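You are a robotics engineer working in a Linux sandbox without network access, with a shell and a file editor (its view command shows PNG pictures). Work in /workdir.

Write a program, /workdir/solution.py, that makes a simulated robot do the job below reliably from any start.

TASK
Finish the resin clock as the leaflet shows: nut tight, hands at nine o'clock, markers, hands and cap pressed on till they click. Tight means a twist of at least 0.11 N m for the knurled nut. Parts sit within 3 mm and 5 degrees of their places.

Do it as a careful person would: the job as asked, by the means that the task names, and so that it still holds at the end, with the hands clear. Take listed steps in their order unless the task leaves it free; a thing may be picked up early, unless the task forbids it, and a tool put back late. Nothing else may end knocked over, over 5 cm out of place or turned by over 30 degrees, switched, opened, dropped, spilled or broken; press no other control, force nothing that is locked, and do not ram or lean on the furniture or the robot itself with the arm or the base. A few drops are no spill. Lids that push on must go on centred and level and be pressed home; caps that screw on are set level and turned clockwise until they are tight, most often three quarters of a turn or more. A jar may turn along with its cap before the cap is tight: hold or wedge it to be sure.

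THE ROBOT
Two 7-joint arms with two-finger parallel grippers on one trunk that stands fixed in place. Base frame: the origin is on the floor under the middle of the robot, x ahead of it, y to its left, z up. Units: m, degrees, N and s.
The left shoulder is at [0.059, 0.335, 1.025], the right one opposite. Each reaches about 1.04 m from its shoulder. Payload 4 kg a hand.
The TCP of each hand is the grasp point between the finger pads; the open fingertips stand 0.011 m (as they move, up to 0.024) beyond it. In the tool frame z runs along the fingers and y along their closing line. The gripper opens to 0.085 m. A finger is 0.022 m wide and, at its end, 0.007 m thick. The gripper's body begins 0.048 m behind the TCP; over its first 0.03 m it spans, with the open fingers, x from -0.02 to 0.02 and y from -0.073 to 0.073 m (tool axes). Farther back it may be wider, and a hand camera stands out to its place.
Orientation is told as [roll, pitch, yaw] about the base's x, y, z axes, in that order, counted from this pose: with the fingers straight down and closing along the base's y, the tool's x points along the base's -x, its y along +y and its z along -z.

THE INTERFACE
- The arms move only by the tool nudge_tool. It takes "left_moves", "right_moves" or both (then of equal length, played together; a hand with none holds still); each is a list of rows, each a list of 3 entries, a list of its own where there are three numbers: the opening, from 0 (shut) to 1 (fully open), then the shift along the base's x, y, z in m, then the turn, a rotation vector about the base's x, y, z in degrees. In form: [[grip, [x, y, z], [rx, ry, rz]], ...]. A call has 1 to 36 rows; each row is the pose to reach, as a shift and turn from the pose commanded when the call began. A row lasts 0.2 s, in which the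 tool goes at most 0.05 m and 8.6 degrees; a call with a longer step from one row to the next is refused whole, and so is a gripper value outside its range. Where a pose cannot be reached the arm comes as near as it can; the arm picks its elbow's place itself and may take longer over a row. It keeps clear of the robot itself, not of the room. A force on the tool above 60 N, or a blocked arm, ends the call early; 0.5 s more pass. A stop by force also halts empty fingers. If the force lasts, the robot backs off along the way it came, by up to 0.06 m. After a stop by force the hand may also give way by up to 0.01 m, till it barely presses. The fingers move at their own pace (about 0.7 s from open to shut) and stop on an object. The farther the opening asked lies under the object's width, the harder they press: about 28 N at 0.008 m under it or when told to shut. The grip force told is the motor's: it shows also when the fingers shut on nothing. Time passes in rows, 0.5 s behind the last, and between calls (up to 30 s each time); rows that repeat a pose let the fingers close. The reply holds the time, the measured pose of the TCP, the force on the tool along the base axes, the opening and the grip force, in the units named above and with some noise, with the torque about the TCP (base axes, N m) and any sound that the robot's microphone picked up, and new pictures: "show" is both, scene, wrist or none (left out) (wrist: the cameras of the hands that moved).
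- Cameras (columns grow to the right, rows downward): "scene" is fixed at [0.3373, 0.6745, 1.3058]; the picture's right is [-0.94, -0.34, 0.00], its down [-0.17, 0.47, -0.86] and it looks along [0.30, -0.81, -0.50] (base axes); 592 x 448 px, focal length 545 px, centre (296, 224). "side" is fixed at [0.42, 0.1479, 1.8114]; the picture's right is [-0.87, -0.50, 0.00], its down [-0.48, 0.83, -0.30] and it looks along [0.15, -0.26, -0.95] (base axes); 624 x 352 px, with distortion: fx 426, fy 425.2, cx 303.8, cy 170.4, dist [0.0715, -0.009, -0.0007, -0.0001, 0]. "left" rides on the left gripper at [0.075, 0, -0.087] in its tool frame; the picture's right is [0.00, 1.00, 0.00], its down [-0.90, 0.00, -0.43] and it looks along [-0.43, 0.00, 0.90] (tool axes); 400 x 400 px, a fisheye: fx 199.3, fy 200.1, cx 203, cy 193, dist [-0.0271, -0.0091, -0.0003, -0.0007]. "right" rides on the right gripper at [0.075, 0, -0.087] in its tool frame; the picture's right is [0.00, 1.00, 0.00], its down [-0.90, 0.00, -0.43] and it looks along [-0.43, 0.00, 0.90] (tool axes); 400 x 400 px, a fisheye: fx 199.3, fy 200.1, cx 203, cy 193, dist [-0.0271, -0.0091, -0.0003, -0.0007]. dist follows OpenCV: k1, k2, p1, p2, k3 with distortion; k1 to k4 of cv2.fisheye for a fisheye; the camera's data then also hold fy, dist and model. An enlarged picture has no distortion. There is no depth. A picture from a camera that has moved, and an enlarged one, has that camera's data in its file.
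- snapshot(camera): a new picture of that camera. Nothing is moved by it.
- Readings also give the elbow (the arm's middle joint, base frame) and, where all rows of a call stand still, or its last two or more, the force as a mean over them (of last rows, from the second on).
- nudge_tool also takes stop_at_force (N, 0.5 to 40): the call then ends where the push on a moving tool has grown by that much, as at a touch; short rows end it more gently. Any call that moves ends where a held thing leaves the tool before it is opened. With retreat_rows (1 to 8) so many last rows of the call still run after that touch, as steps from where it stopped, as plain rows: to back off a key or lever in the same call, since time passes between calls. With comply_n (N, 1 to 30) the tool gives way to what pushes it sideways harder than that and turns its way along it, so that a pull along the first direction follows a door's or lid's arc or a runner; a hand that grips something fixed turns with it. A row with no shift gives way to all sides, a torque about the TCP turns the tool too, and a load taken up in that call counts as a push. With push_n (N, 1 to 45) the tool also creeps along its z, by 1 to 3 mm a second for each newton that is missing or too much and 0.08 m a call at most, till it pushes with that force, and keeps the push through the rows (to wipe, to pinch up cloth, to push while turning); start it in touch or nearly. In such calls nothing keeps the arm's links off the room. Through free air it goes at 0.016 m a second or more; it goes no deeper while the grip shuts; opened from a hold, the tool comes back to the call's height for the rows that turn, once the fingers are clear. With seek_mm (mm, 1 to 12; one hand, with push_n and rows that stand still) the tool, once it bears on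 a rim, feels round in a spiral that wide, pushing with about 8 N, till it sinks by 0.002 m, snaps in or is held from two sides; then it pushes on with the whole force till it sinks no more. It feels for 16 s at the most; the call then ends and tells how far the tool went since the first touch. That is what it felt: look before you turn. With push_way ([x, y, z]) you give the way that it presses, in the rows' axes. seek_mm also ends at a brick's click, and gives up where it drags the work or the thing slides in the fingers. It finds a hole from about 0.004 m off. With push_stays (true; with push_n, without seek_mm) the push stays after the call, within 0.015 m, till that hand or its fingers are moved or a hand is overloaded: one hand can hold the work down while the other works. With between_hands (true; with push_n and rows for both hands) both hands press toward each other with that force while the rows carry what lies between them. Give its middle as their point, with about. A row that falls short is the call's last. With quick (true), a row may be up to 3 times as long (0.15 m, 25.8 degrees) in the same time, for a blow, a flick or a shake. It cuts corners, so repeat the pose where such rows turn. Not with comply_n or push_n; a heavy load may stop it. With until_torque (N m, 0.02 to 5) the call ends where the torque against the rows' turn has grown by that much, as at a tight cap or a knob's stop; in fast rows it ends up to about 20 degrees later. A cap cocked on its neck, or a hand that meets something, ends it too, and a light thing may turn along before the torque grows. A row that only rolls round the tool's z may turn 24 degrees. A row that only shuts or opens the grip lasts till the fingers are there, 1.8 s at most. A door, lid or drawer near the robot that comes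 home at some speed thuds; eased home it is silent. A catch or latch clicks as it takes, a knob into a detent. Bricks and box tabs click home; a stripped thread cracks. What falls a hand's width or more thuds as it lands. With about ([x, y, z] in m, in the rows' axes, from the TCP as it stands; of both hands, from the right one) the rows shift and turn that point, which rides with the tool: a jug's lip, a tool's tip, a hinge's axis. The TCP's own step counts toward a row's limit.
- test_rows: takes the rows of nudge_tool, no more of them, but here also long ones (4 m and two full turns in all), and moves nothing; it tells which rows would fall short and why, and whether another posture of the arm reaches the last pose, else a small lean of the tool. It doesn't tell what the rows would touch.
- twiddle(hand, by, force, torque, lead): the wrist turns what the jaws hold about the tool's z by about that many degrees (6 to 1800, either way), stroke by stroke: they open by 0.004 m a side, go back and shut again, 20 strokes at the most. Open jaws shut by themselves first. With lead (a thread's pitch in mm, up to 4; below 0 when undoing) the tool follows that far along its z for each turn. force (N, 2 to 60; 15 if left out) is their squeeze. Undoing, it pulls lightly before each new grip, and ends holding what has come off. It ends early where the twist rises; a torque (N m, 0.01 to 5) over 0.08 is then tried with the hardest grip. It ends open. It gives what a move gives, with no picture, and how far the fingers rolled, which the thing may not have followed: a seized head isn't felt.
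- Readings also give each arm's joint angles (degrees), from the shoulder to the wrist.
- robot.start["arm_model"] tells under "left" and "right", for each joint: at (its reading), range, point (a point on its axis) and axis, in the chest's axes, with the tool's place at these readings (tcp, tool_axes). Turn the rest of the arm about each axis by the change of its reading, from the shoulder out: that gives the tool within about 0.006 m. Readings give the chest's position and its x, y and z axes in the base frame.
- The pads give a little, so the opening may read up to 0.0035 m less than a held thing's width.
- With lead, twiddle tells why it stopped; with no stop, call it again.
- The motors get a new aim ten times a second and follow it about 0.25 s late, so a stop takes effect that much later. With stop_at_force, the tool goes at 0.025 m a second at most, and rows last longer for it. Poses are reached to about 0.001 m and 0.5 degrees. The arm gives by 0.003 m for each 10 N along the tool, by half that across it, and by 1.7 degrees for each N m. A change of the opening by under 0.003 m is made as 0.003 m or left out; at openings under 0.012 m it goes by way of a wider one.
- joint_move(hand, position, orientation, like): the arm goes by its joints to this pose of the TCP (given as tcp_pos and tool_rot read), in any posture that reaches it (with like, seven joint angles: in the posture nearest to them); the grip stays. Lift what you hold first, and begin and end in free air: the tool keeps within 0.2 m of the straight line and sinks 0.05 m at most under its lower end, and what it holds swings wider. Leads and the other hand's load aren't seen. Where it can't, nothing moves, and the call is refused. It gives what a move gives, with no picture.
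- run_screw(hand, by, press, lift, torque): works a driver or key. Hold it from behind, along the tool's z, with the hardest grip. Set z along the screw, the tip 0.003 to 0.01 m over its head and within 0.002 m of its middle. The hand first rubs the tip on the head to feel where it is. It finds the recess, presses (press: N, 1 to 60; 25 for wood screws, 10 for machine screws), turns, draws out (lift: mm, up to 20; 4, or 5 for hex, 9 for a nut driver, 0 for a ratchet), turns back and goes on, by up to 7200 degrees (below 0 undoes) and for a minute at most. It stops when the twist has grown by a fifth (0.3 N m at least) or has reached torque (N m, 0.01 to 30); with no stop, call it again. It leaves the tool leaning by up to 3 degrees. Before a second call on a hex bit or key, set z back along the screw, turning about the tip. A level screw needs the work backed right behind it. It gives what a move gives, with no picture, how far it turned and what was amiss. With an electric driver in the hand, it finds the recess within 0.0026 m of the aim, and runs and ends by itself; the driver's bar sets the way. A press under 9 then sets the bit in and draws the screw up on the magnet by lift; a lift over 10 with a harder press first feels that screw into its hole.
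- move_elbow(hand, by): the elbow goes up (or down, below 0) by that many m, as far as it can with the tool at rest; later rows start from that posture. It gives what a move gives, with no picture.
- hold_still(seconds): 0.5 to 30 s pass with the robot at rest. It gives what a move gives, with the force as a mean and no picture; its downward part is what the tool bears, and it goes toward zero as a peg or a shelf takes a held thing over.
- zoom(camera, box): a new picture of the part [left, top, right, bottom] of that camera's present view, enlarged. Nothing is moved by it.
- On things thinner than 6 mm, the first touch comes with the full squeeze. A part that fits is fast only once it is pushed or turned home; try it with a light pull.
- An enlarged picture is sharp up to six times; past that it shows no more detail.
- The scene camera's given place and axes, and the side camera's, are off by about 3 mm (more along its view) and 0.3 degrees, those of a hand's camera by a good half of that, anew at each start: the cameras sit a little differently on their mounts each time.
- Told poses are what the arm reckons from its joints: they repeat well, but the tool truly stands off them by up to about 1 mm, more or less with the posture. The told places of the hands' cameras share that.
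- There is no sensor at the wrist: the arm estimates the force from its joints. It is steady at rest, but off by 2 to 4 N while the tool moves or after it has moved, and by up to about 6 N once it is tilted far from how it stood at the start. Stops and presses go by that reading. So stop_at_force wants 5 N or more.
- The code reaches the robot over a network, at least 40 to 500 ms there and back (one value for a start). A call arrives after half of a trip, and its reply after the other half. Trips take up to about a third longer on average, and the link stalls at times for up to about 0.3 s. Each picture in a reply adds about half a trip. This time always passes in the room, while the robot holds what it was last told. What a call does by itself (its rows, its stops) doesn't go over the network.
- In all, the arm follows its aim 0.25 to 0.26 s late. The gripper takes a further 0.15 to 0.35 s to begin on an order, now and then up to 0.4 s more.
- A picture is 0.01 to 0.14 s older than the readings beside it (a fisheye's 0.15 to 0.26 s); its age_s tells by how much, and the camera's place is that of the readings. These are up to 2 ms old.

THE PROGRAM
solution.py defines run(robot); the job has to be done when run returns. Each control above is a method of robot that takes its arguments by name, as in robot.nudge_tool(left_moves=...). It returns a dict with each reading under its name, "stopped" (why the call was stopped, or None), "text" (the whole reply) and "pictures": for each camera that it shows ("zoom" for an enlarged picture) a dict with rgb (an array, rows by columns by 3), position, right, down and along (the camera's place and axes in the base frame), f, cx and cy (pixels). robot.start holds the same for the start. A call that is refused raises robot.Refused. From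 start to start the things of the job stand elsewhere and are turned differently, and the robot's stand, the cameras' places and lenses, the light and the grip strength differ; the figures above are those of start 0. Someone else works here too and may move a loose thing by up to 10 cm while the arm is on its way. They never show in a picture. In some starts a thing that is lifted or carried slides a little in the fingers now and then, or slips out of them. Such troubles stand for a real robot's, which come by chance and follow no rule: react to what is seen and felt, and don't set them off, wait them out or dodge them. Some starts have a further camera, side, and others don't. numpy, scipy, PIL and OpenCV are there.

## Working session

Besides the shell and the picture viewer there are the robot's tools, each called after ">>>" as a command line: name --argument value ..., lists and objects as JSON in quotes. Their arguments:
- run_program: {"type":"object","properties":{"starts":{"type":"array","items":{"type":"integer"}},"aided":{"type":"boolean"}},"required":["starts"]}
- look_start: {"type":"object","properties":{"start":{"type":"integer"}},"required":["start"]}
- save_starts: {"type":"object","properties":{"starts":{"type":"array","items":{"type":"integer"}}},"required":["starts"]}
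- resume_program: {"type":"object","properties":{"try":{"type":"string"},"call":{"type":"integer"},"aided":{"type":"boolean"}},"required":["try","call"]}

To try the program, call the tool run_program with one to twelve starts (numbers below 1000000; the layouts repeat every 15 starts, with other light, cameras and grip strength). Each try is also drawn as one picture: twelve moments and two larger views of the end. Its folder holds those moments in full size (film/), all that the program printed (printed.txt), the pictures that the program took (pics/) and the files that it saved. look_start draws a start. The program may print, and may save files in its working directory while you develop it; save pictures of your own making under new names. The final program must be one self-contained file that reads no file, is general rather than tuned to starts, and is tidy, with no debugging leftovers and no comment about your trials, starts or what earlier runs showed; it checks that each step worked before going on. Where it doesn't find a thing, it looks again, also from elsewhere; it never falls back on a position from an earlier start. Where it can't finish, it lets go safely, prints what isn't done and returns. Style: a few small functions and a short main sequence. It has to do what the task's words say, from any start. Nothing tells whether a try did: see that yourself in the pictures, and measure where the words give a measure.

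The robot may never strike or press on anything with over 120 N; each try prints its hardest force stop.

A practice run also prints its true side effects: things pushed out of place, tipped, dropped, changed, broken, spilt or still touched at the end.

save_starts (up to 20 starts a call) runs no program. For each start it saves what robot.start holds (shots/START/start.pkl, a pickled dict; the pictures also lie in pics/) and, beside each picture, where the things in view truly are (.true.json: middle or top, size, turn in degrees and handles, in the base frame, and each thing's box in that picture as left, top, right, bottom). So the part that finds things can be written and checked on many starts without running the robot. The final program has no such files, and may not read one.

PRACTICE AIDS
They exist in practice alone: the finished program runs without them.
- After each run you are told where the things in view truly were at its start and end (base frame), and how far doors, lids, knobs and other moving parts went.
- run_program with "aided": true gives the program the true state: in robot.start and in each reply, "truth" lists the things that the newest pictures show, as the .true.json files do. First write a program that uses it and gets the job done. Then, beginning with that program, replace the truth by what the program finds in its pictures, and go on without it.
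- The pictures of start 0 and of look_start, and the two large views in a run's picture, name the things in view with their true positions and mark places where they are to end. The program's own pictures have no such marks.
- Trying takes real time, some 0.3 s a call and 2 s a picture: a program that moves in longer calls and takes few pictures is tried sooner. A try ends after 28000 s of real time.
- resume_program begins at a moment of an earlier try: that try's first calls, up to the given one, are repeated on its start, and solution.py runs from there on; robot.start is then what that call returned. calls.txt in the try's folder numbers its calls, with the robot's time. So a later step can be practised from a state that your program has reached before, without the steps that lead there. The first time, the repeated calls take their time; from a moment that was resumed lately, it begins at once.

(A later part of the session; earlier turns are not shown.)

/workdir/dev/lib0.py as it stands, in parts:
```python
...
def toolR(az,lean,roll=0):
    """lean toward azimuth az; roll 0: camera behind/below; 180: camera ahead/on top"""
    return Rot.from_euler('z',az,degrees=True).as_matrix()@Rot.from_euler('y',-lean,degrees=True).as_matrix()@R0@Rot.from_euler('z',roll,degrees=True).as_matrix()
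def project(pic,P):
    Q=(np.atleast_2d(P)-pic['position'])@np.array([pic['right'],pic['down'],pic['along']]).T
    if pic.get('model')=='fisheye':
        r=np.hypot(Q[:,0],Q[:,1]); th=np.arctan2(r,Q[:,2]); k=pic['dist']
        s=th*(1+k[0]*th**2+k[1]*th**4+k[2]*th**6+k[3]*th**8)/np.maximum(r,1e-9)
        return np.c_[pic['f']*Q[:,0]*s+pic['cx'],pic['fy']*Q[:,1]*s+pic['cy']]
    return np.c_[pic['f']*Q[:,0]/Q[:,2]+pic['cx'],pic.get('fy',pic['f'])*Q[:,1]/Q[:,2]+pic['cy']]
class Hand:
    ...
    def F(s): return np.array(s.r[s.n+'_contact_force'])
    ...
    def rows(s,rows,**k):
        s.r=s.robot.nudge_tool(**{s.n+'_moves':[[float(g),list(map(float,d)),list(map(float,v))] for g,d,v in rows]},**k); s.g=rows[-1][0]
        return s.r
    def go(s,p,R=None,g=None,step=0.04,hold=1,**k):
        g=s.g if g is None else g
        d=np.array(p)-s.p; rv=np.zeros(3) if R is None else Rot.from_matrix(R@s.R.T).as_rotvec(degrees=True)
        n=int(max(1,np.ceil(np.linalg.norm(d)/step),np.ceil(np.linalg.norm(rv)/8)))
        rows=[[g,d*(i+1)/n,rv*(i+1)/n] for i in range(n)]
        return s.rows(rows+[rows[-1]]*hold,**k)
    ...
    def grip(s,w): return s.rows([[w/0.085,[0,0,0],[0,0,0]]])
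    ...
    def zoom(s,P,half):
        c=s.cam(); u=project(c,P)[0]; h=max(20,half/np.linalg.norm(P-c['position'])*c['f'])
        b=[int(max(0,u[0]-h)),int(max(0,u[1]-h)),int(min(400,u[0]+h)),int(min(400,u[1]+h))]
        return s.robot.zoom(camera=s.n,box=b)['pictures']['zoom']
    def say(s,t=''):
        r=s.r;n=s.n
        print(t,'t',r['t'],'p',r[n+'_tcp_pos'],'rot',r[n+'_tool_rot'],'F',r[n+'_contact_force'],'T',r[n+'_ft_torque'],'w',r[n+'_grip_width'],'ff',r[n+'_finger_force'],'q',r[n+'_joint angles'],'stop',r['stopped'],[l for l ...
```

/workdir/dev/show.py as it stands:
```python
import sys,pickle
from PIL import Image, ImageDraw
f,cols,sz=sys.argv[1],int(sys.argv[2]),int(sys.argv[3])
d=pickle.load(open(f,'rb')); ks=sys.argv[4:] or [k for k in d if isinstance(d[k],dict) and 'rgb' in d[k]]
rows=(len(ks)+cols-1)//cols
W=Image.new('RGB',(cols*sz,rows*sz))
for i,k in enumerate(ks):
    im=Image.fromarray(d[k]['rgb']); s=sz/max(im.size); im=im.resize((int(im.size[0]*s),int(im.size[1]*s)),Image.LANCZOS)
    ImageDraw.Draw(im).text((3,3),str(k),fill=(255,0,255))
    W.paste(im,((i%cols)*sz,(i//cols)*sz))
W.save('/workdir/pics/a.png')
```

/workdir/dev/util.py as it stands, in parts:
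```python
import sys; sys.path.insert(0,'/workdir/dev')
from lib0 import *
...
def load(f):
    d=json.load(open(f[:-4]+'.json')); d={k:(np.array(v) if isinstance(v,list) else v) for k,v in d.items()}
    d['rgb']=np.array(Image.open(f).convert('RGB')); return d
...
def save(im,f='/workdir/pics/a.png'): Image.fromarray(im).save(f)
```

View /workdir/pics/a.png

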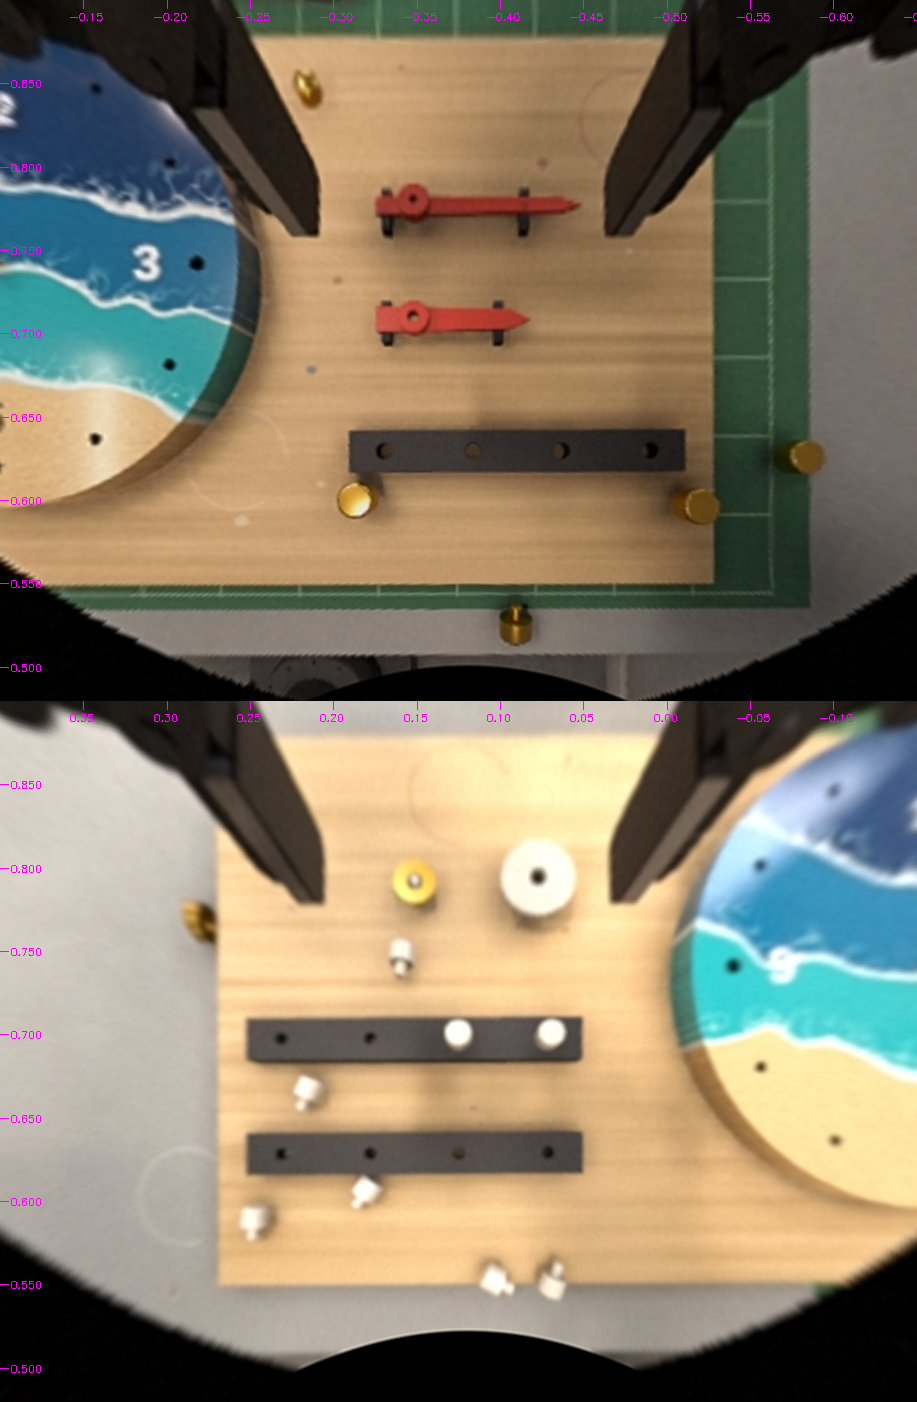

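```bash
cd /workdir; cat >> dev/lib0.py <<'E'
class Arm:
    def __init__(s,start,name):
        m=start['arm_model'][name]; c=np.array(start['chest position']); A=np.array(start['chest axes']).T
        s.at=np.array(m['at']); s.rng=np.array(m['range']); s.pt=c+np.array(m['point'])@A.T; s.ax=np.array(m['axis'])@A.T
        s.ax/=np.linalg.norm(s.ax,axis=1)[:,None]
        s.tcp=c+A@m['tcp']; s.R=A@np.array(m['tool_axes']).T
    def fk(s,q):
        Rs=Rot.from_rotvec(s.ax*np.radians(np.array(q)-s.at)[:,None]).as_matrix()
        R=np.eye(3);t=np.zeros(3);P=[];X=[]
        for i in range(7):
            P.append(R@s.pt[i]+t);X.append(R@s.ax[i])
            t=t+R@(s.pt[i]-Rs[i]@s.pt[i]);R=R@Rs[i]
        return R@s.tcp+t,R@s.R,np.array(P),np.array(X)
    def ik(s,p,R,q,n=40):
        q=np.array(q,float)
        for i in range(n):
            p1,R1,P,X=s.fk(q)
            e=np.r_[p-p1,0.3*Rot.from_matrix(R@R1.T).as_rotvec()]
            if np.linalg.norm(e)<2e-4: break
            J=np.r_[np.cross(X,p1-P).T,0.3*X.T]
            dq=np.degrees(J.T@np.linalg.solve(J@J.T+1e-4*np.eye(6),e))
            q+=dq*min(1,15/np.abs(dq).max()); q[3]=max(q[3],2)
        return q,np.linalg.norm(e)
E
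cat > dev/e.py <<'E'
def run(robot):
    t0=time.time()
    L,R=Hand(robot,'left'),Hand(robot,'right')
    out={}; log=[]
    disc=[t for t in robot.start['truth'] if t['name']=='centre disc'][0]['centre']
    C=np.array([0.735,disc[1]-0.21,0.77])
    def rec(H,k,pic):
        pic['p']=H.p;pic['R']=H.R;pic['w']=H.w;pic['q']=H.r[H.n+'_joint angles']; out[H.n[0]+k]=pic
    for H,O,sg in((R,L,-1),(L,R,1)):
        O.go([0.45,-sg*0.42,1.05],toolR(0,0))
        H.go([0.62,C[1]+sg*0.3,0.90],toolR(0,0))
        for w in(0.085,0.04,0.014,0.0):
            H.grip(w);H.say('grip')
            for j,y in enumerate([-1,1] if w>0.03 else [0]):
                rec(H,'f%d_%d'%(w*1000,j),H.zoom(H.p+H.R@[0,y*w/2,0.012],0.025))
        H.grip(0.085)
        for i,(x,y,z,az,lean,roll) in enumerate([(0.70,0.06,0.95,0,10,0),(0.66,0.06,0.95,0,10,-90),(0.62,0.06,0.95,0,10,-180),(0.62,0.06,0.88,0,10,-180),(0.66,0.0,0.88,0,35,-180),(0.64,0.04,0.90,-30*sg,20,-240),(0.66,0.06,0.95,0,10,-270)]):
            H.go([x,C[1]+sg*y,z],toolR(az,lean,roll if sg>0 else roll)); H.say('v%d'%i)
            rec(H,'v%d'%i,H.zoom(C,0.12))
            rec(H,'s%d'%i,H.zoom(C+[0,0,0.015],0.03))
        H.go([0.6,C[1]+sg*0.2,1.0],toolR(0,0,-180));H.go([0.6,C[1]+sg*0.2,1.0],toolR(0,0,-90));H.go([0.6,C[1]+sg*0.2,1.0],toolR(0,0,0))
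    # look at the left gripper from the right camera
    L.go([0.6,0.12,0.92],toolR(0,0,0)); L.grip(0.014)
    R.go([0.55,-0.25,1.0],toolR(45,0,0))
    R.go([0.6,-0.22,1.06],toolR(90,50,0)); R.say('look')
    rec(R,'g',R.zoom(L.p+[0,0,0.1],0.16)); out['rg']['Lp']=L.p; out['rg']['LR']=L.R
    L.go(L.p,toolR(0,0,-90)); L.grip(0.022)
    rec(R,'g2',R.zoom(L.p+[0,0,0.1],0.16)); out['rg2']['Lp']=L.p; out['rg2']['LR']=L.R
    rec(R,'g3',R.zoom(L.p+[0,0,0.02],0.06)); out['rg3']['Lp']=L.p; out['rg3']['LR']=L.R
    out['start']={k:v for k,v in robot.start.items() if k!='pictures'}
    pickle.dump(out,open('out.pkl','wb'))
    print(time.time()-t0)
E
cat dev/lib0.py dev/e.py > solution.py
```

```text
(no output)
```

>>> run_program --starts '[0,3]' --aided true

```text
start 0: the program ran to its end; ended at 126 s after 85 calls; force stops 0; side effects: none; picture: runs/005_start0/film.png
truly, at the start (base frame, m): centre disc middle [0.785, 0.08, 0.762], turned -90.0 degrees; brass washer middle [0.785, 0.15, 0.761], turned -90.0 degrees; brass marker middle [0.626, -0.579, 0.75], turned 168.0 degrees; brass marker middle [0.599, -0.509, 0.762], turned -171.0 degrees; brass marker middle [0.527, -0.411, 0.75], turned 78.0 degrees; brass marker middle [0.603, -0.321, 0.762], turned 97.0 degrees; white marker middle [0.695, 0.075, 0.765], turned -90.0 degrees; white marker middle [0.695, 0.125, 0.765], turned -90.0 degrees; white marker middle [0.741, 0.158, 0.759], turned 72.0 degrees; white marker middle [0.664, 0.213, 0.759], turned 54.0 degrees; white marker middle [0.557, 0.07, 0.759], turned 84.0 degrees; white marker middle [0.555, 0.103, 0.759], turned -16.0 degrees; white marker middle [0.606, 0.18, 0.759], turned 42.0 degrees; white marker middle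 [0.59, 0.243, 0.759], turned 70.0 degrees; knurled nut middle [0.769, 0.28, 0.75], turned -3.0 degrees; hour hand middle [0.705, -0.374, 0.763], turned 90.0 degrees
truly, at the end (base frame, m): centre disc middle [0.785, 0.08, 0.762], turned -90.0 degrees; brass washer middle [0.785, 0.15, 0.761], turned -90.0 degrees; brass marker middle [0.626, -0.579, 0.75], turned 168.0 degrees; brass marker middle [0.599, -0.509, 0.762], turned -171.0 degrees; brass marker middle [0.527, -0.411, 0.75], turned 78.0 degrees; brass marker middle [0.603, -0.321, 0.762], turned 97.0 degrees; white marker middle [0.695, 0.075, 0.765], turned -90.0 degrees; white marker middle [0.695, 0.125, 0.765], turned -90.0 degrees; white marker middle [0.741, 0.158, 0.759], turned 72.0 degrees; white marker middle [0.664, 0.213, 0.759], turned 54.0 degrees; white marker middle [0.557, 0.07, 0.759], turned 84.0 degrees; white marker middle [0.555, 0.103, 0.759], turned -16.0 degrees; white marker middle [0.606, 0.18, 0.759], turned 42.0 degrees; white marker middle [0.59, 0.243, 0.759], turned 70.0 degrees; knurled nut middle [0.769, 0.28, 0.75], turned -3.0 degrees; hour hand middle [0.705, -0.374, 0.763], turned 90.0 degrees
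9, -0.07] w 0.0136 ff 0.0 q [-4.2, 51.4, -44.7, 67.2, 34.8, 74.3, 141.9] stop None ["left joints allow a turn about the tool's z of: [40.0, -360.0]"]
grip t 68.6 p [0.6203, 0.1697, 0.8999] rot [0.0, 0.0, 0.0] F [2.3, -1.4, -1.9] T [0.06, 0.41, -0.07] w 0.0 ff 22.8 q [-4.2, 51.4, -44.7, 67.2, 34.8, 74.3, 141.9] stop None ["left joints allow a turn about the tool's z of: [40.0, -360.0]"]
v0 t 74.0 p [0.6942, -0.0582, 0.9466] rot [0.0, -9.8, 0.0] F [0.7, 0.1, -1.1] T [0.0, 0.18, -0.01] w 0.0851 ff 0.0 q [33.4, 72.1, -35.6, 1.5, 40.9, 98.6, 146.9] stop None ['left hand out of reach, approached as far as the arm can: row 7 (row 7: joint 4 at its end (1 is at the shoulder); short by 0.014 m and 0.0 degrees)', "left joints allow a turn about the tool's z of: [30.0, -320.0]"]
v1 t 78.9 p [0.6602, -0.0693, 0.9501] rot [-10.0, -0.2, 90.0] F [0.4, 1.0, -0.9] T [-0.06, 0.21, -0.2] w 0.0851 ff 0.0 q [31.0, 61.5, -26.4, 26.3, 29.9, 87.2, 47.8] stop None ["left joints allow a turn about the tool's z of: [130.0, -230.0]"]
v2 t 83.7 p [0.6203, -0.0707, 0.9501] rot [-0.1, 10.4, -179.8] F [2.4, 1.3, -1.5] T [-0.18, 0.29, -0.19] w 0.0851 ff 0.1 q [33.6, 52.9, -14.7, 42.9, 19.2, 77.8, -44.9] stop None ["left joints allow a turn about the tool's z of: [230.0, -140.0]"]
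v3 t 86.5 p [0.6197, -0.07, 0.8798] rot [0.0, 9.8, 179.6] F [0.8, -1.3, 0.0] T [0.12, 0.21, 0.04] w 0.0851 ff 0.1 q [32.9, 55.5, -14.2, 50.6, 19.4, 68.1, -46.1] stop None ["left joints allow a turn about the tool's z of: [240.0, -150.0]"]
v4 t 89.7 p [0.6599, -0.13, 0.8805] rot [-0.1, 34.9, -180.0] F [1.0, 0.7, -1.2] T [0.02, -0.1, -0.32] w 0.0851 ff 0.1 q [47.3, 54.3, 0.0, 61.3, 36.3, 45.4, -69.0] stop None ["left joints allow a turn about the tool's z of: [260.0, -150.0]"]
v5 t 93.2 p [0.641, -0.0898, 0.9004] rot [17.7, 9.9, -148.3] F [1.1, -0.5, -0.1] T [0.02, 0.15, -0.27] w 0.0851 ff 0.1 q [31.9, 49.4, -10.8, 61.7, 14.2, 49.9, -75.0] stop None ["left joints allow a turn about the tool's z of: [270.0, -130.0]"]
v6 t 97.1 p [0.6587, -0.0701, 0.9494] rot [9.8, -0.2, -89.7] F [1.1, 0.2, -1.0] T [-0.08, 0.05, -0.17] w 0.0851 ff 0.1 q [36.8, 59.4, 3.5, 27.8, 2.6, 84.7, -125.6] stop None ["left joints allow a turn about the tool's z of: [310.0, -50.0]"]
look t 118.2 p [0.6002, -0.221, 1.0604] rot [0.6, -50.3, 89.6] F [-0.6, -2.1, -1.3] T [0.4, -0.2, 0.18] w 0.0851 ff 0.0 q [-23.2, 39.5, -18.7, 69.9, -38.2, 82.8, -73.8] stop None ["right joints allow a turn about the tool's z of: [110.0, -310.0]"]
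101.86995649337769

start 3: the program ran to its end; ended at 101 s after 85 calls; force stops 0; side effects: none; picture: runs/005_start3/film.png
truly, at the start (base frame, m): centre disc middle [0.785, 0.23, 0.762], turned -90.0 degrees; brass washer middle [0.785, 0.3, 0.761], turned -90.0 degrees; brass marker middle [0.655, -0.402, 0.75], turned -29.0 degrees; brass marker middle [0.589, -0.351, 0.762], turned -151.0 degrees; brass marker middle [0.601, -0.237, 0.762], turned 92.0 degrees; brass marker middle [0.574, -0.148, 0.762], turned -21.0 degrees; white marker middle [0.695, 0.225, 0.765], turned -90.0 degrees; white marker middle [0.695, 0.275, 0.765], turned -90.0 degrees; white marker middle [0.737, 0.294, 0.759], turned -168.0 degrees; white marker middle [0.654, 0.431, 0.747], turned 46.0 degrees; white marker middle [0.536, 0.235, 0.749], turned 99.0 degrees; white marker middle [0.591, 0.258, 0.759], turned -52.0 degrees; white marker middle [0.564, 0.302, 0.759], turned -54.0 degrees; white marker middle [0.606, 0.398, 0.759], turned -102.0 degrees; knurled nut middle [0.789, 0.443, 0.744], turned 14.0 degrees; hour hand middle [0.705, -0.224, 0.763], turned 90.0 degrees
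truly, at the end (base frame, m): centre disc middle [0.785, 0.23, 0.762], turned -90.0 degrees; brass washer middle [0.785, 0.3, 0.761], turned -90.0 degrees; brass marker middle [0.655, -0.402, 0.75], turned -29.0 degrees; brass marker middle [0.589, -0.351, 0.762], turned -151.0 degrees; brass marker middle [0.601, -0.237, 0.762], turned 92.0 degrees; brass marker middle [0.574, -0.148, 0.762], turned -21.0 degrees; white marker middle [0.695, 0.225, 0.765], turned -90.0 degrees; white marker middle [0.695, 0.275, 0.765], turned -90.0 degrees; white marker middle [0.737, 0.294, 0.759], turned -168.0 degrees; white marker middle [0.654, 0.431, 0.747], turned 46.0 degrees; white marker middle [0.536, 0.235, 0.749], turned 99.0 degrees; white marker middle [0.591, 0.258, 0.759], turned -52.0 degrees; white marker middle [0.564, 0.302, 0.759], turned -54.0 degrees; white marker middle [0.606, 0.398, 0.759], turned -102.0 degrees; knurled nut middle [0.789, 0.443, 0.744], turned 14.0 degrees; hour hand middle [0.705, -0.224, 0.763], turned 90.0 degrees
ft joints allow a turn about the tool's z of: [30.0, -360.0]"]
grip t 52.5 p [0.62, 0.3198, 0.8993] rot [0.0, -0.1, 0.0] F [-1.6, -0.5, -2.2] T [0.08, -0.26, -0.07] w 0.0143 ff 0.0 q [-21.4, 49.1, -46.1, 73.2, 35.0, 71.7, 154.9] stop None ["left joints allow a turn about the tool's z of: [30.0, -360.0]"]
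grip t 54.1 p [0.62, 0.3198, 0.8993] rot [0.0, -0.1, 0.0] F [-1.4, -0.5, -2.3] T [0.09, -0.26, -0.05] w 0.0 ff 20.9 q [-21.4, 49.1, -46.1, 73.2, 35.0, 71.7, 154.9] stop None ["left joints allow a turn about the tool's z of: [30.0, -360.0]"]
v0 t 58.7 p [0.7, 0.0794, 0.9501] rot [0.1, -9.6, 0.0] F [0.9, -2.3, 0.7] T [0.37, 0.19, -0.01] w 0.0848 ff 0.0 q [10.4, 56.0, -40.8, 44.1, 38.8, 80.4, 141.9] stop None ["left joints allow a turn about the tool's z of: [40.0, -340.0]"]
v1 t 62.6 p [0.6605, 0.081, 0.9504] rot [-10.2, -0.2, 89.9] F [-0.4, -0.7, -0.2] T [0.28, -0.08, 0.04] w 0.0848 ff 0.0 q [13.4, 46.9, -25.8, 58.0, 25.3, 70.7, 52.9] stop None ["left joints allow a turn about the tool's z of: [130.0, -260.0]"]
v2 t 66.5 p [0.6194, 0.0795, 0.95] rot [0.0, 10.2, -179.7] F [0.7, -1.3, -1.0] T [0.3, 0.03, -0.02] w 0.0848 ff 0.0 q [23.5, 39.2, -5.4, 69.0, 9.1, 63.1, -31.2] stop None ["left joints allow a turn about the tool's z of: [230.0, -180.0]"]
v3 t 68.4 p [0.6201, 0.0799, 0.8794] rot [0.1, 9.6, 179.7] F [-0.5, -1.6, -0.6] T [0.3, -0.04, -0.04] w 0.0848 ff 0.0 q [23.3, 43.5, -5.0, 74.4, 9.5, 54.0, -31.5] stop None ["left joints allow a turn about the tool's z of: [240.0, -180.0]"]
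v4 t 70.8 p [0.6602, 0.0199, 0.8806] rot [0.1, 35.2, -179.9] F [-1.0, -0.7, 0.2] T [0.03, -0.06, -0.04] w 0.0848 ff 0.1 q [45.0, 42.6, 14.8, 88.2, 26.3, 23.3, -58.5] stop None ["left joints allow a turn about the tool's z of: [260.0, -190.0]"]
v5 t 73.3 p [0.6403, 0.0607, 0.8999] rot [17.5, 9.9, -148.5] F [-1.3, -0.4, 0.0] T [-0.1, -0.24, -0.08] w 0.0848 ff 0.1 q [21.4, 39.1, -4.1, 81.8, 1.0, 39.2, -54.8] stop None ["left joints allow a turn about the tool's z of: [270.0, -160.0]"]
v6 t 76.4 p [0.6591, 0.0794, 0.95] rot [9.9, -0.3, -89.9] F [-0.4, -0.7, -1.3] T [-0.03, -0.03, -0.03] w 0.0848 ff 0.0 q [31.5, 44.5, 15.8, 59.3, -8.3, 68.0, -108.6] stop None ["left joints allow a turn about the tool's z of: [310.0, -80.0]"]
look t 95.3 p [0.6002, -0.2208, 1.0601] rot [0.2, -50.2, 89.8] F [1.0, -1.8, -0.8] T [0.2, -0.07, 0.11] w 0.0853 ff 0.0 q [-5.2, 37.9, 15.5, 71.3, -56.0, 93.5, -63.2] stop None ["right joints allow a turn about the tool's z of: [120.0, -310.0]"]
90.15842723846436
```

```bash
cd /workdir; python3 dev/show.py runs/005_start0/out.pkl 4 400 rg rg2 rg3 rf85_0 rf85_1 rf40_0 rf14_0 rf0_0 rv2 rs2 rs4 ls4
```

```text
(no output)
```

View /workdir/pics/a.png

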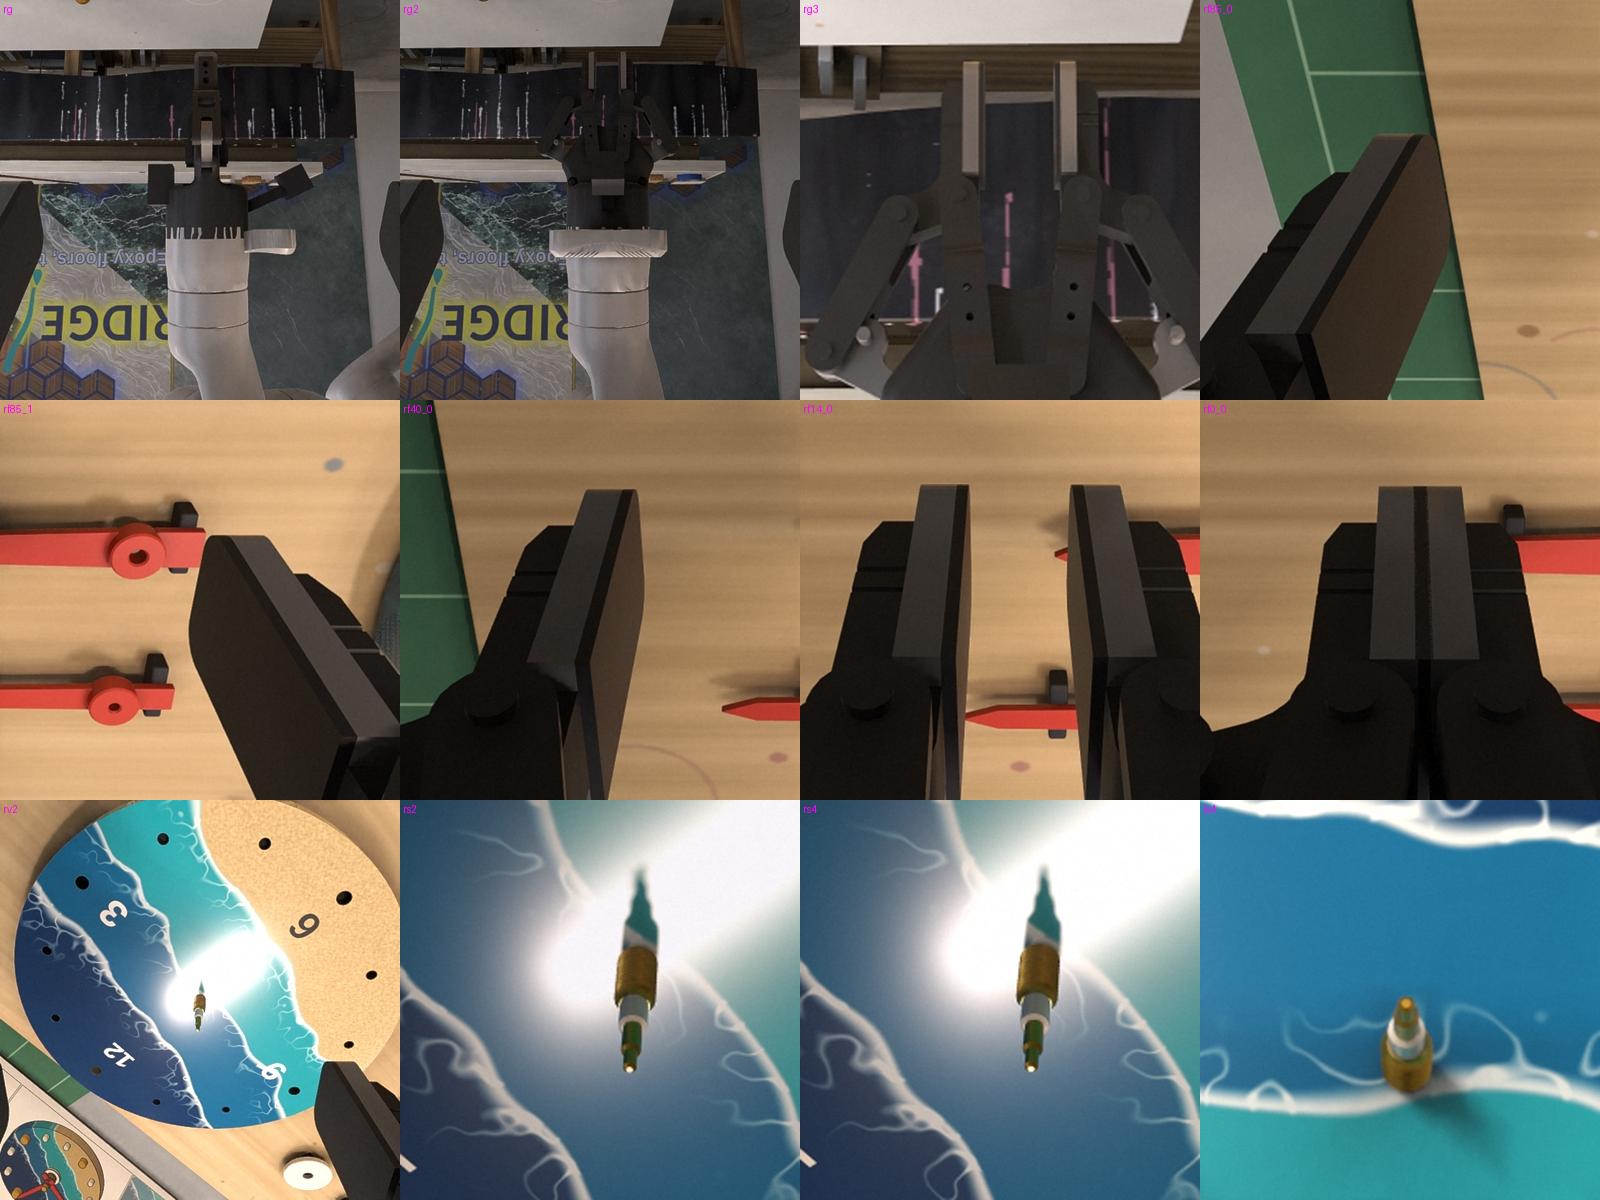

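```bash
cd /workdir; python3 - <<'E'
import sys; sys.path.insert(0,'/workdir/dev')
from util import *
d=pickle.load(open('/workdir/runs/005_start0/out.pkl','rb'))
ims=[]
for k,ax,rng in(('rg',0,(0.13,0.04,-0.24)),('rg2',1,(0.09,0.04,-0.24))):
    p=d[k]; res=0.0004
    A,Z=np.meshgrid(np.arange(-rng[0],rng[0],res),np.arange(rng[2],rng[1],res))
    T=np.zeros((A.size,3));T[:,ax]=A.ravel();T[:,2]=Z.ravel()
    u=project(p,p['Lp']+T@p['LR'].T).astype(np.float32).reshape(*A.shape,2)
    im=cv2.remap(p['rgb'],u[...,0],u[...,1],cv2.INTER_CUBIC); im=(255*(im/255)**0.55).astype(np.uint8)
    for a in np.arange(-0.12,0.121,0.02):
        c=int((a+rng[0])/res); cv2.line(im,(c,0),(c,700),(255,0,255),1); cv2.putText(im,'%d'%round(a*1000),(c+2,10),0,0.35,(255,255,0))
    for z in np.arange(-0.22,0.03,0.02):
        r=int((z-rng[2])/res); cv2.line(im,(0,r),(700,r),(255,0,255),1); cv2.putText(im,'%d'%round(z*1000),(2,r-2),0,0.35,(255,255,0))
    ims.append(im)
save(np.hstack(ims))
for n in('left','right'):
    a=Arm(d['start'],n)
    for k,p in d.items():
        if k[0]==n[0] and k[1]=='v':
            t,R,P,X=a.fk(p['q']); print(k,p['q'],((t-p['p'])*1000).round(1),Rot.from_matrix(R@p['R'].T).as_rotvec(degrees=True).round(2),np.linalg.norm(P[5]-P[1]).round(4),np.linalg.norm(P[5]-t).round(4))
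E
```

```text
lv0 [33.4, 72.1, -35.6, 1.5, 40.9, 98.6, 146.9] [-0.3  0.6 -0.2] [0.05 0.06 0.02] 0.7351 0.3095
lv1 [31.0, 61.5, -26.4, 26.3, 29.9, 87.2, 47.8] [-0.4 -0.3  0.5] [-0.07 -0.02 -0.08] 0.7158 0.3095
lv2 [33.6, 52.9, -14.7, 42.9, 19.2, 77.8, -44.9] [0.2 0.4 0.6] [ 0.02 -0.08  0.01] 0.6849 0.3095
lv3 [32.9, 55.5, -14.2, 50.6, 19.4, 68.1, -46.1] [-0.1 -0.  -0.1] [ 0.01 -0.03 -0.03] 0.6656 0.3095
lv4 [47.3, 54.3, 0.0, 61.3, 36.3, 45.4, -69.0] [-0.2  0.8 -0.2] [0.03 0.07 0.05] 0.6348 0.3095
lv5 [31.9, 49.4, -10.8, 61.7, 14.2, 49.9, -75.0] [0.  0.4 0.3] [-0.01 -0.08  0.02] 0.633 0.3095
lv6 [36.8, 59.4, 3.5, 27.8, 2.6, 84.7, -125.6] [ 0.5  0.7 -0.4] [ 0.04 -0.09  0.01] 0.7142 0.3095
rv0 [-8.3, 56.8, -61.1, 56.2, 53.4, 80.5, 140.7] [-0.  -0.1 -0.2] [-0.01 -0.01 -0.07] 0.6482 0.3095
rv1 [-12.6, 72.8, -100.8, 62.5, 87.4, 101.0, 175.3] [-0.1  0.7 -0.5] [0.03 0.   0.02] 0.6282 0.3095
rv2 [-12.5, 74.2, -103.7, 62.8, 89.9, 103.0, 175.1] [-0.3  0.1 -0.2] [ 0.03  0.07 -0.02] 0.6273 0.3095
rv3 [-11.6, 77.5, -110.3, 63.5, 96.0, 107.4, 175.2] [ 0.1  0.3 -0.1] [-0.03 -0.02  0.02] 0.6251 0.3095
rv4 [-11.7, 77.5, -110.2, 63.5, 95.9, 107.4, 175.3] [-0.1  0.2  0.7] [-0.01  0.01  0.03] 0.6251 0.3095
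rv5 [-23.4, 78.2, -102.4, 88.0, 90.1, 86.3, 24.0] [-0.5  1.3  0.3] [ 0.1  -0.02  0.09] 0.5304 0.3095
rv6 [-14.4, 71.3, -99.3, 67.3, 84.3, 99.9, 35.5] [ 0.1 -0.2  0.1] [-0.02 -0.04 -0.12] 0.6119 0.3095
```

View /workdir/pics/a.png

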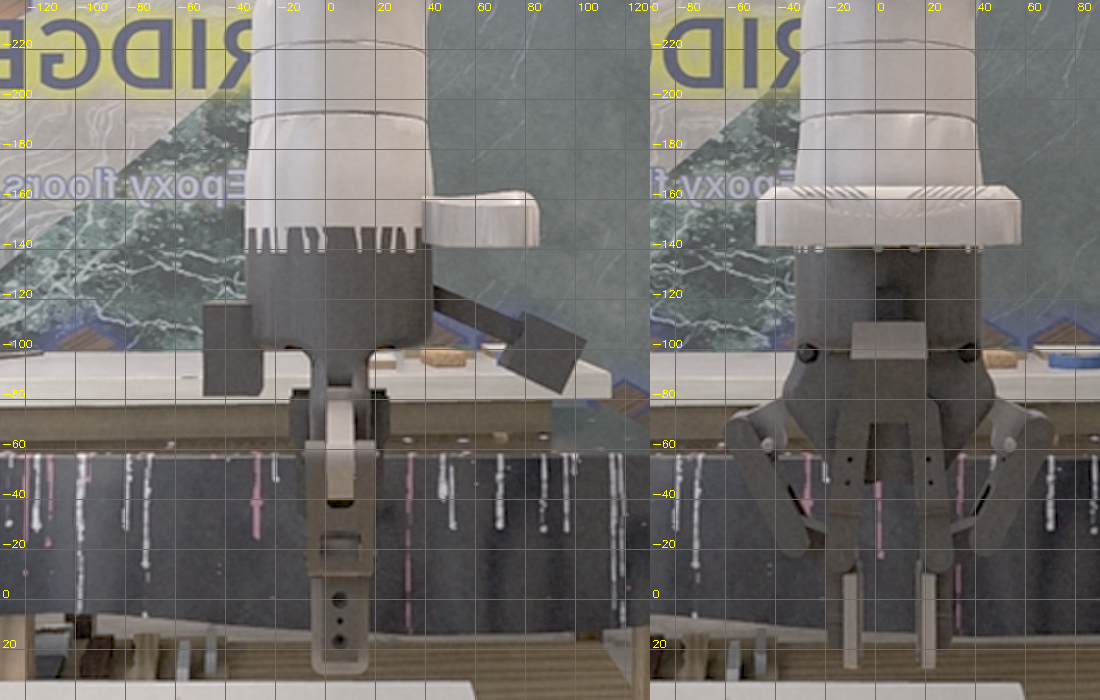

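```bash
cd /workdir
cat > dev/cal.py <<'E'
import sys; sys.path.insert(0,'/workdir/dev')
from util import *
from scipy.optimize import least_squares
from scipy.ndimage import map_coordinates as mc
def holes(x,y,z,yaw,r=0.11):
    a=yaw-np.arange(12)*np.pi/6
    return np.c_[x+r*np.cos(a),y+r*np.sin(a),np.full(12,z)]
def circ(c,r,n=24):
    a=np.arange(n)*2*np.pi/n; return c+r*np.c_[np.cos(a),np.sin(a),0*a]
def find(p,c,r):
    g=np.log(cv2.GaussianBlur(p['rgb'].astype(np.float32),(0,0),0.8).max(2)+15)
    ui=project(p,circ(c,r*0.7));uo=project(p,circ(c,r*1.35));u=project(p,c)[0]
    if u.min()<15 or u.max()>385: return None
    def sc(D): return (mc(g,(uo[None]+D[:,None])[...,::-1].transpose(2,0,1),order=1)-mc(g,(ui[None]+D[:,None])[...,::-1].transpose(2,0,1),order=1))
    D=np.mgrid[-10:10.1:0.5,-10:10.1:0.5].reshape(2,-1).T; s=sc(D); s=np.minimum(s,1.0).mean(1); d=D[s.argmax()]
    if s.max()<0.5: return None
    u1=u+d; e=project(p,circ(c,r))-u; ts=np.linspace(0.5,1.5,41)
    g=cv2.GaussianBlur(p['rgb'].astype(np.float32),(0,0),0.6).max(2)
    for it in range(2):
        pr=mc(g,(u1+e[:,None]*ts[None,:,None])[...,::-1].transpose(2,0,1),order=3); gr=np.maximum(np.diff(pr,axis=1),0)**3
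        t=(gr*(ts[1:]+ts[:-1])/2).sum(1)/(gr.sum(1)+1e-9)
        n=e/np.linalg.norm(e,axis=1)[:,None]**2
        sol=np.linalg.lstsq(np.c_[n,np.ones(len(n))],t-1,rcond=None)[0]; u1=u1+sol[:2]
    return u1,r*(1+sol[2])
def moved(p,x):
    q=dict(p); q['position']=p['position']+p['R']@x[:3]; M=p['R']@Rot.from_rotvec(x[3:6]).as_matrix()@p['R'].T
    for k in('right','down','along'): q[k]=M@p[k]
    return q
if __name__=='__main__':
  for f,y0 in(('005_start0',-0.13),('005_start3',0.02)):
    d=pickle.load(open(f'/workdir/runs/{f}/out.pkl','rb'))
    for h in 'lr':
        obs=[];rad={}
        for i in range(7):
            p=d[f'{h}v{i}']
            for j,c in enumerate(holes(0.735,y0,0.77,0)):
                o=find(p,c,0.004 if j%3==0 else 0.003)
                if o: obs.append((p,j,o[0],i)); rad.setdefault(j%3==0,[]).append(o[1])
        def res(x):
            H=holes(*x[6:11]); return np.concatenate([project(moved(p,x),H[j])[0]-u for p,j,u,i in obs]+[x[:3]*100,x[3:6]*50])
        s=least_squares(res,np.r_[np.zeros(6),0.735,y0,0.77,0,0.11],loss='soft_l1',f_scale=0.3,x_scale=0.001)
        x=s.x;print(f,h,len(obs),'t',(x[:3]*1000).round(2),'r',np.degrees(x[3:6]).round(2),'dial',x[6:9].round(4),np.degrees(x[9]).round(2),x[10].round(4),'med',np.median(abs(s.fun)).round(2),{k:np.median(v).round(4) for k,v in rad.items()})
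        for i in range(7):
            o=[(p,j,u) for p,j,u,k in obs if k==i]
            if len(o)>4:
                s2=least_squares(lambda y:np.concatenate([project(moved(p,x),holes(*y,x[10])[j])[0]-u for p,j,u in o]),x[6:10],loss='soft_l1',f_scale=0.3,x_scale=0.001)
                print('   ',i,len(o),((s2.x-x[6:10])*1000).round(2),np.median(abs(s2.fun)).round(2))
E
python3 dev/cal.py
```

```text
005_start0 l 46 t [0.58 0.49 0.4 ] r [0.14 0.01 0.09] dial [ 0.7303 -0.1293  0.7744] 0.24 0.1079 med 0.1 {False: np.float64(0.0028), True: np.float64(0.0038)}
    0 9 [-0.04  0.07 -0.02 -0.16] 0.03
    1 7 [ 0.17 -0.15 -0.14 -0.61] 0.04
    4 9 [-0.01  0.07  0.12  0.04] 0.08
    5 8 [-0.19 -0.16 -0.21  0.16] 0.06
    6 10 [ 0.05  0.03  0.13 -0.11] 0.05
005_start0 r 77 t [-0.2  -1.88  0.39] r [ 0.12  0.   -0.25] dial [ 0.7276 -0.1298  0.7774] 0.43 0.1065 med 0.13 {False: np.float64(0.0031), True: np.float64(0.0042)}
    0 11 [-0.16 -0.06 -0.27  0.95] 0.05
    1 11 [ 0.18  0.2  -0.07 -0.29] 0.04
    2 11 [0.06 0.08 0.09 0.09] 0.05
    3 11 [-0.16 -0.1   0.11 -0.11] 0.04
    4 11 [-0.01 -0.08  0.07 -0.5 ] 0.05
    5 11 [ 0.01  0.08 -0.22  0.39] 0.04
    6 11 [ 0.24 -0.1   0.28  0.11] 0.05
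005_start3 l 70 t [-0.88  1.01  0.46] r [-0.02  0.12  0.26] dial [0.7295 0.0205 0.775 ] -0.03 0.1076 med 0.12 {True: np.float64(0.0041), False: np.float64(0.003)}
    0 12 [-0.02  0.1   0.04  0.5 ] 0.08
    1 11 [-0.03 -0.17 -0.09 -0.84] 0.04
    3 11 [ 0.08  0.34 -0.03 -0.24] 0.03
    4 11 [ 0.01  0.09 -0.04  0.48] 0.09
    5 11 [-0.04 -0.12 -0.17  0.03] 0.05
    6 11 [ 0.    0.01  0.24 -0.02] 0.07
005_start3 r 77 t [-1.64  0.28 -0.61] r [-0.14 -0.08 -0.05] dial [0.7289 0.0203 0.7757] 0.07 0.1079 med 0.15 {True: np.float64(0.004), False: np.float64(0.0029)}
    0 11 [-0.01 -0.04 -0.24 -0.43] 0.05
    1 12 [-0.04 -0.09  1.21 -0.11] 0.03
    2 12 [-0.26 -0.23 -0.19 -0.33] 0.06
    3 12 [ 0.04  0.07 -0.15 -0.09] 0.04
    4 12 [ 0.09  0.06 -0.04  0.25] 0.07
    5 9 [-0.16  0.1   0.26  1.51] 0.06
    6 9 [ 0.37 -0.   -0.49 -0.49] 0.05
```

```bash
cd /workdir; python3 - <<'E'
s=open('dev/lib0.py').read()
s=s.replace("        print(t,'t',r['t']","        log(t,'t',r['t']").replace("if not l.startswith(('left_','right_','chest','t:'))","if not l.startswith(('left_','right_','chest','t:','left joints','right joints'))").replace(",'q',r[n+'_joint angles']","")
s+='''
def log(*a):
    with open('log.txt','a') as f: print(*a,file=f)
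def truth(robot,name,near):
    r=robot.snapshot(camera='side'); T=[t for t in r.get('truth',[]) if t['name']==name]
    t=min(T,key=lambda t:np.linalg.norm(np.array(t['centre'])-near)) if T else None
    return t and (t['centre'],t['yaw'],t['tilt'],t['foot_top_z'])
'''
open('dev/lib0.py','w').write(s)
E
cat > dev/e.py <<'E'
def run(robot):
    L,R=Hand(robot,'left'),Hand(robot,'right')
    out={}
    L.go([0.45,0.42,1.05],toolR(0,0))
    R.go([0.58,-0.23,0.85],toolR(0,0,60)); R.go([0.58,-0.23,0.85],toolR(0,0,180))
    def touch(t,xy,z,Rt,w):
        R.go([*xy,z+0.03],Rt);R.grip(w);R.go([*xy,z],Rt);R.go([*xy,z],Rt);R.say(t+' before')
        R.go([*xy,z-0.015],stop_at_force=5,step=0.002,hold=0);R.say(t)
        R.go([*xy,z+0.03],Rt)
    touch('board0',[0.58,-0.24],0.783,toolR(0,0,180),0.0)
    touch('board20',[0.58,-0.24],0.783,toolR(0,0,180),0.02)
    touch('board20 l20',[0.57,-0.24],0.785,toolR(0,20,180),0.02)
    touch('board20 l45',[0.565,-0.24],0.784,toolR(0,45,180),0.02)
    R.go([0.6,-0.2,0.85],toolR(0,0,180))
    touch('dial',[0.66,-0.15],0.805,toolR(0,0,180),0.02)
    # brass marker
    Rt=toolR(0,0,180); P=np.array([0.603,-0.321,0.772])
    R.go(P+[0,0,0.07],Rt,g=0.034/0.085); out['b0']=R.zoom(P,0.025)
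    R.go(P+[0,0,0.035],Rt);R.go(P+[0,0,0.014],Rt,step=0.005);R.go(P+[0,0,0.014],Rt);R.say('at')
    R.grip(0.010);R.say('gripped')
    R.go(P+[0,0,0.06],Rt,step=0.01);R.say('lift'); out['b1']=R.zoom(R.p+[0,0,-0.024],0.025)
    H=np.array([0.622,-0.130,0.774])
    R.go(H+[0,0,0.06],Rt);R.go(H+[0,0,0.04],Rt);R.go(H+[0,0,0.04],Rt);R.say('over');out['b2']=R.zoom(H+[0,0,0.008],0.025)
    log(truth(robot,'brass marker',H))
    z=H[2]+0.038
    for i in range(20):
        R.rows([[R.g,[0,0,-0.001],[0,0,0]]]+[[R.g,[0,0,-0.001],[0,0,0]]]*2);R.say('down%d'%i)
        if R.F[2]>35: break
    out['b3']=R.zoom(H+[0,0,0.008],0.025)
    log(truth(robot,'brass marker',H))
    R.grip(0.034);R.go(R.p+[0,0,0.03]);out['b4']=R.zoom(H+[0,0,0.008],0.025)
    log(truth(robot,'brass marker',H))
    pickle.dump(out,open('out.pkl','wb'))
E
cat dev/lib0.py dev/e.py > solution.py
```

```text
(no output)
```

>>> run_program --starts '[0]' --aided true

```text
start 0: the program ran to its end; ended at 116 s after 75 calls; force stops 0; side effects: none; picture: runs/006_start0/film.png
truly, at the start (base frame, m): centre disc middle [0.785, 0.08, 0.762], turned -90.0 degrees; brass washer middle [0.785, 0.15, 0.761], turned -90.0 degrees; brass marker middle [0.626, -0.579, 0.75], turned 168.0 degrees; brass marker middle [0.599, -0.509, 0.762], turned -171.0 degrees; brass marker middle [0.527, -0.411, 0.75], turned 78.0 degrees; brass marker middle [0.603, -0.321, 0.762], turned 97.0 degrees; white marker middle [0.695, 0.075, 0.765], turned -90.0 degrees; white marker middle [0.695, 0.125, 0.765], turned -90.0 degrees; white marker middle [0.741, 0.158, 0.759], turned 72.0 degrees; white marker middle [0.664, 0.213, 0.759], turned 54.0 degrees; white marker middle [0.557, 0.07,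 0.759], turned 84.0 degrees; white marker middle [0.555, 0.103, 0.759], turned -16.0 degrees; white marker middle [0.606, 0.18, 0.759], turned 42.0 degrees; white marker middle [0.59, 0.243, 0.759], turned 70.0 degrees; knurled nut middle [0.769, 0.28, 0.75], turned -3.0 degrees; hour hand middle [0.705, -0.374, 0.763], turned 90.0 degrees
truly, at the end (base frame, m): centre disc middle [0.785, 0.08, 0.762], turned -90.0 degrees; brass washer middle [0.785, 0.15, 0.761], turned -90.0 degrees; brass marker middle [0.626, -0.579, 0.75], turned 168.0 degrees; brass marker middle [0.599, -0.509, 0.762], turned -171.0 degrees; brass marker middle [0.527, -0.411, 0.75], turned 78.0 degrees; brass marker middle [0.622, -0.13, 0.776], turned 98.0 degrees; white marker middle [0.695, 0.075, 0.765], turned -90.0 degrees; white marker middle [0.695, 0.125, 0.765], turned -90.0 degrees; white marker middle [0.741, 0.158, 0.759], turned 72.0 degrees; white marker middle [0.664, 0.213, 0.759], turned 54.0 degrees; white marker middle [0.557, 0.07, 0.759], turned 89.0 degrees; white marker middle [0.555, 0.103, 0.759], turned -16.0 degrees; white marker middle [0.607, 0.18, 0.759], turned 42.0 degrees; white marker middle [0.59, 0.243, 0.759], turned 70.0 degrees; knurled nut middle [0.769, 0.28, 0.75], turned -3.0 degrees; hour hand middle [0.705, -0.374, 0.763], turned 90.0 degrees
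```

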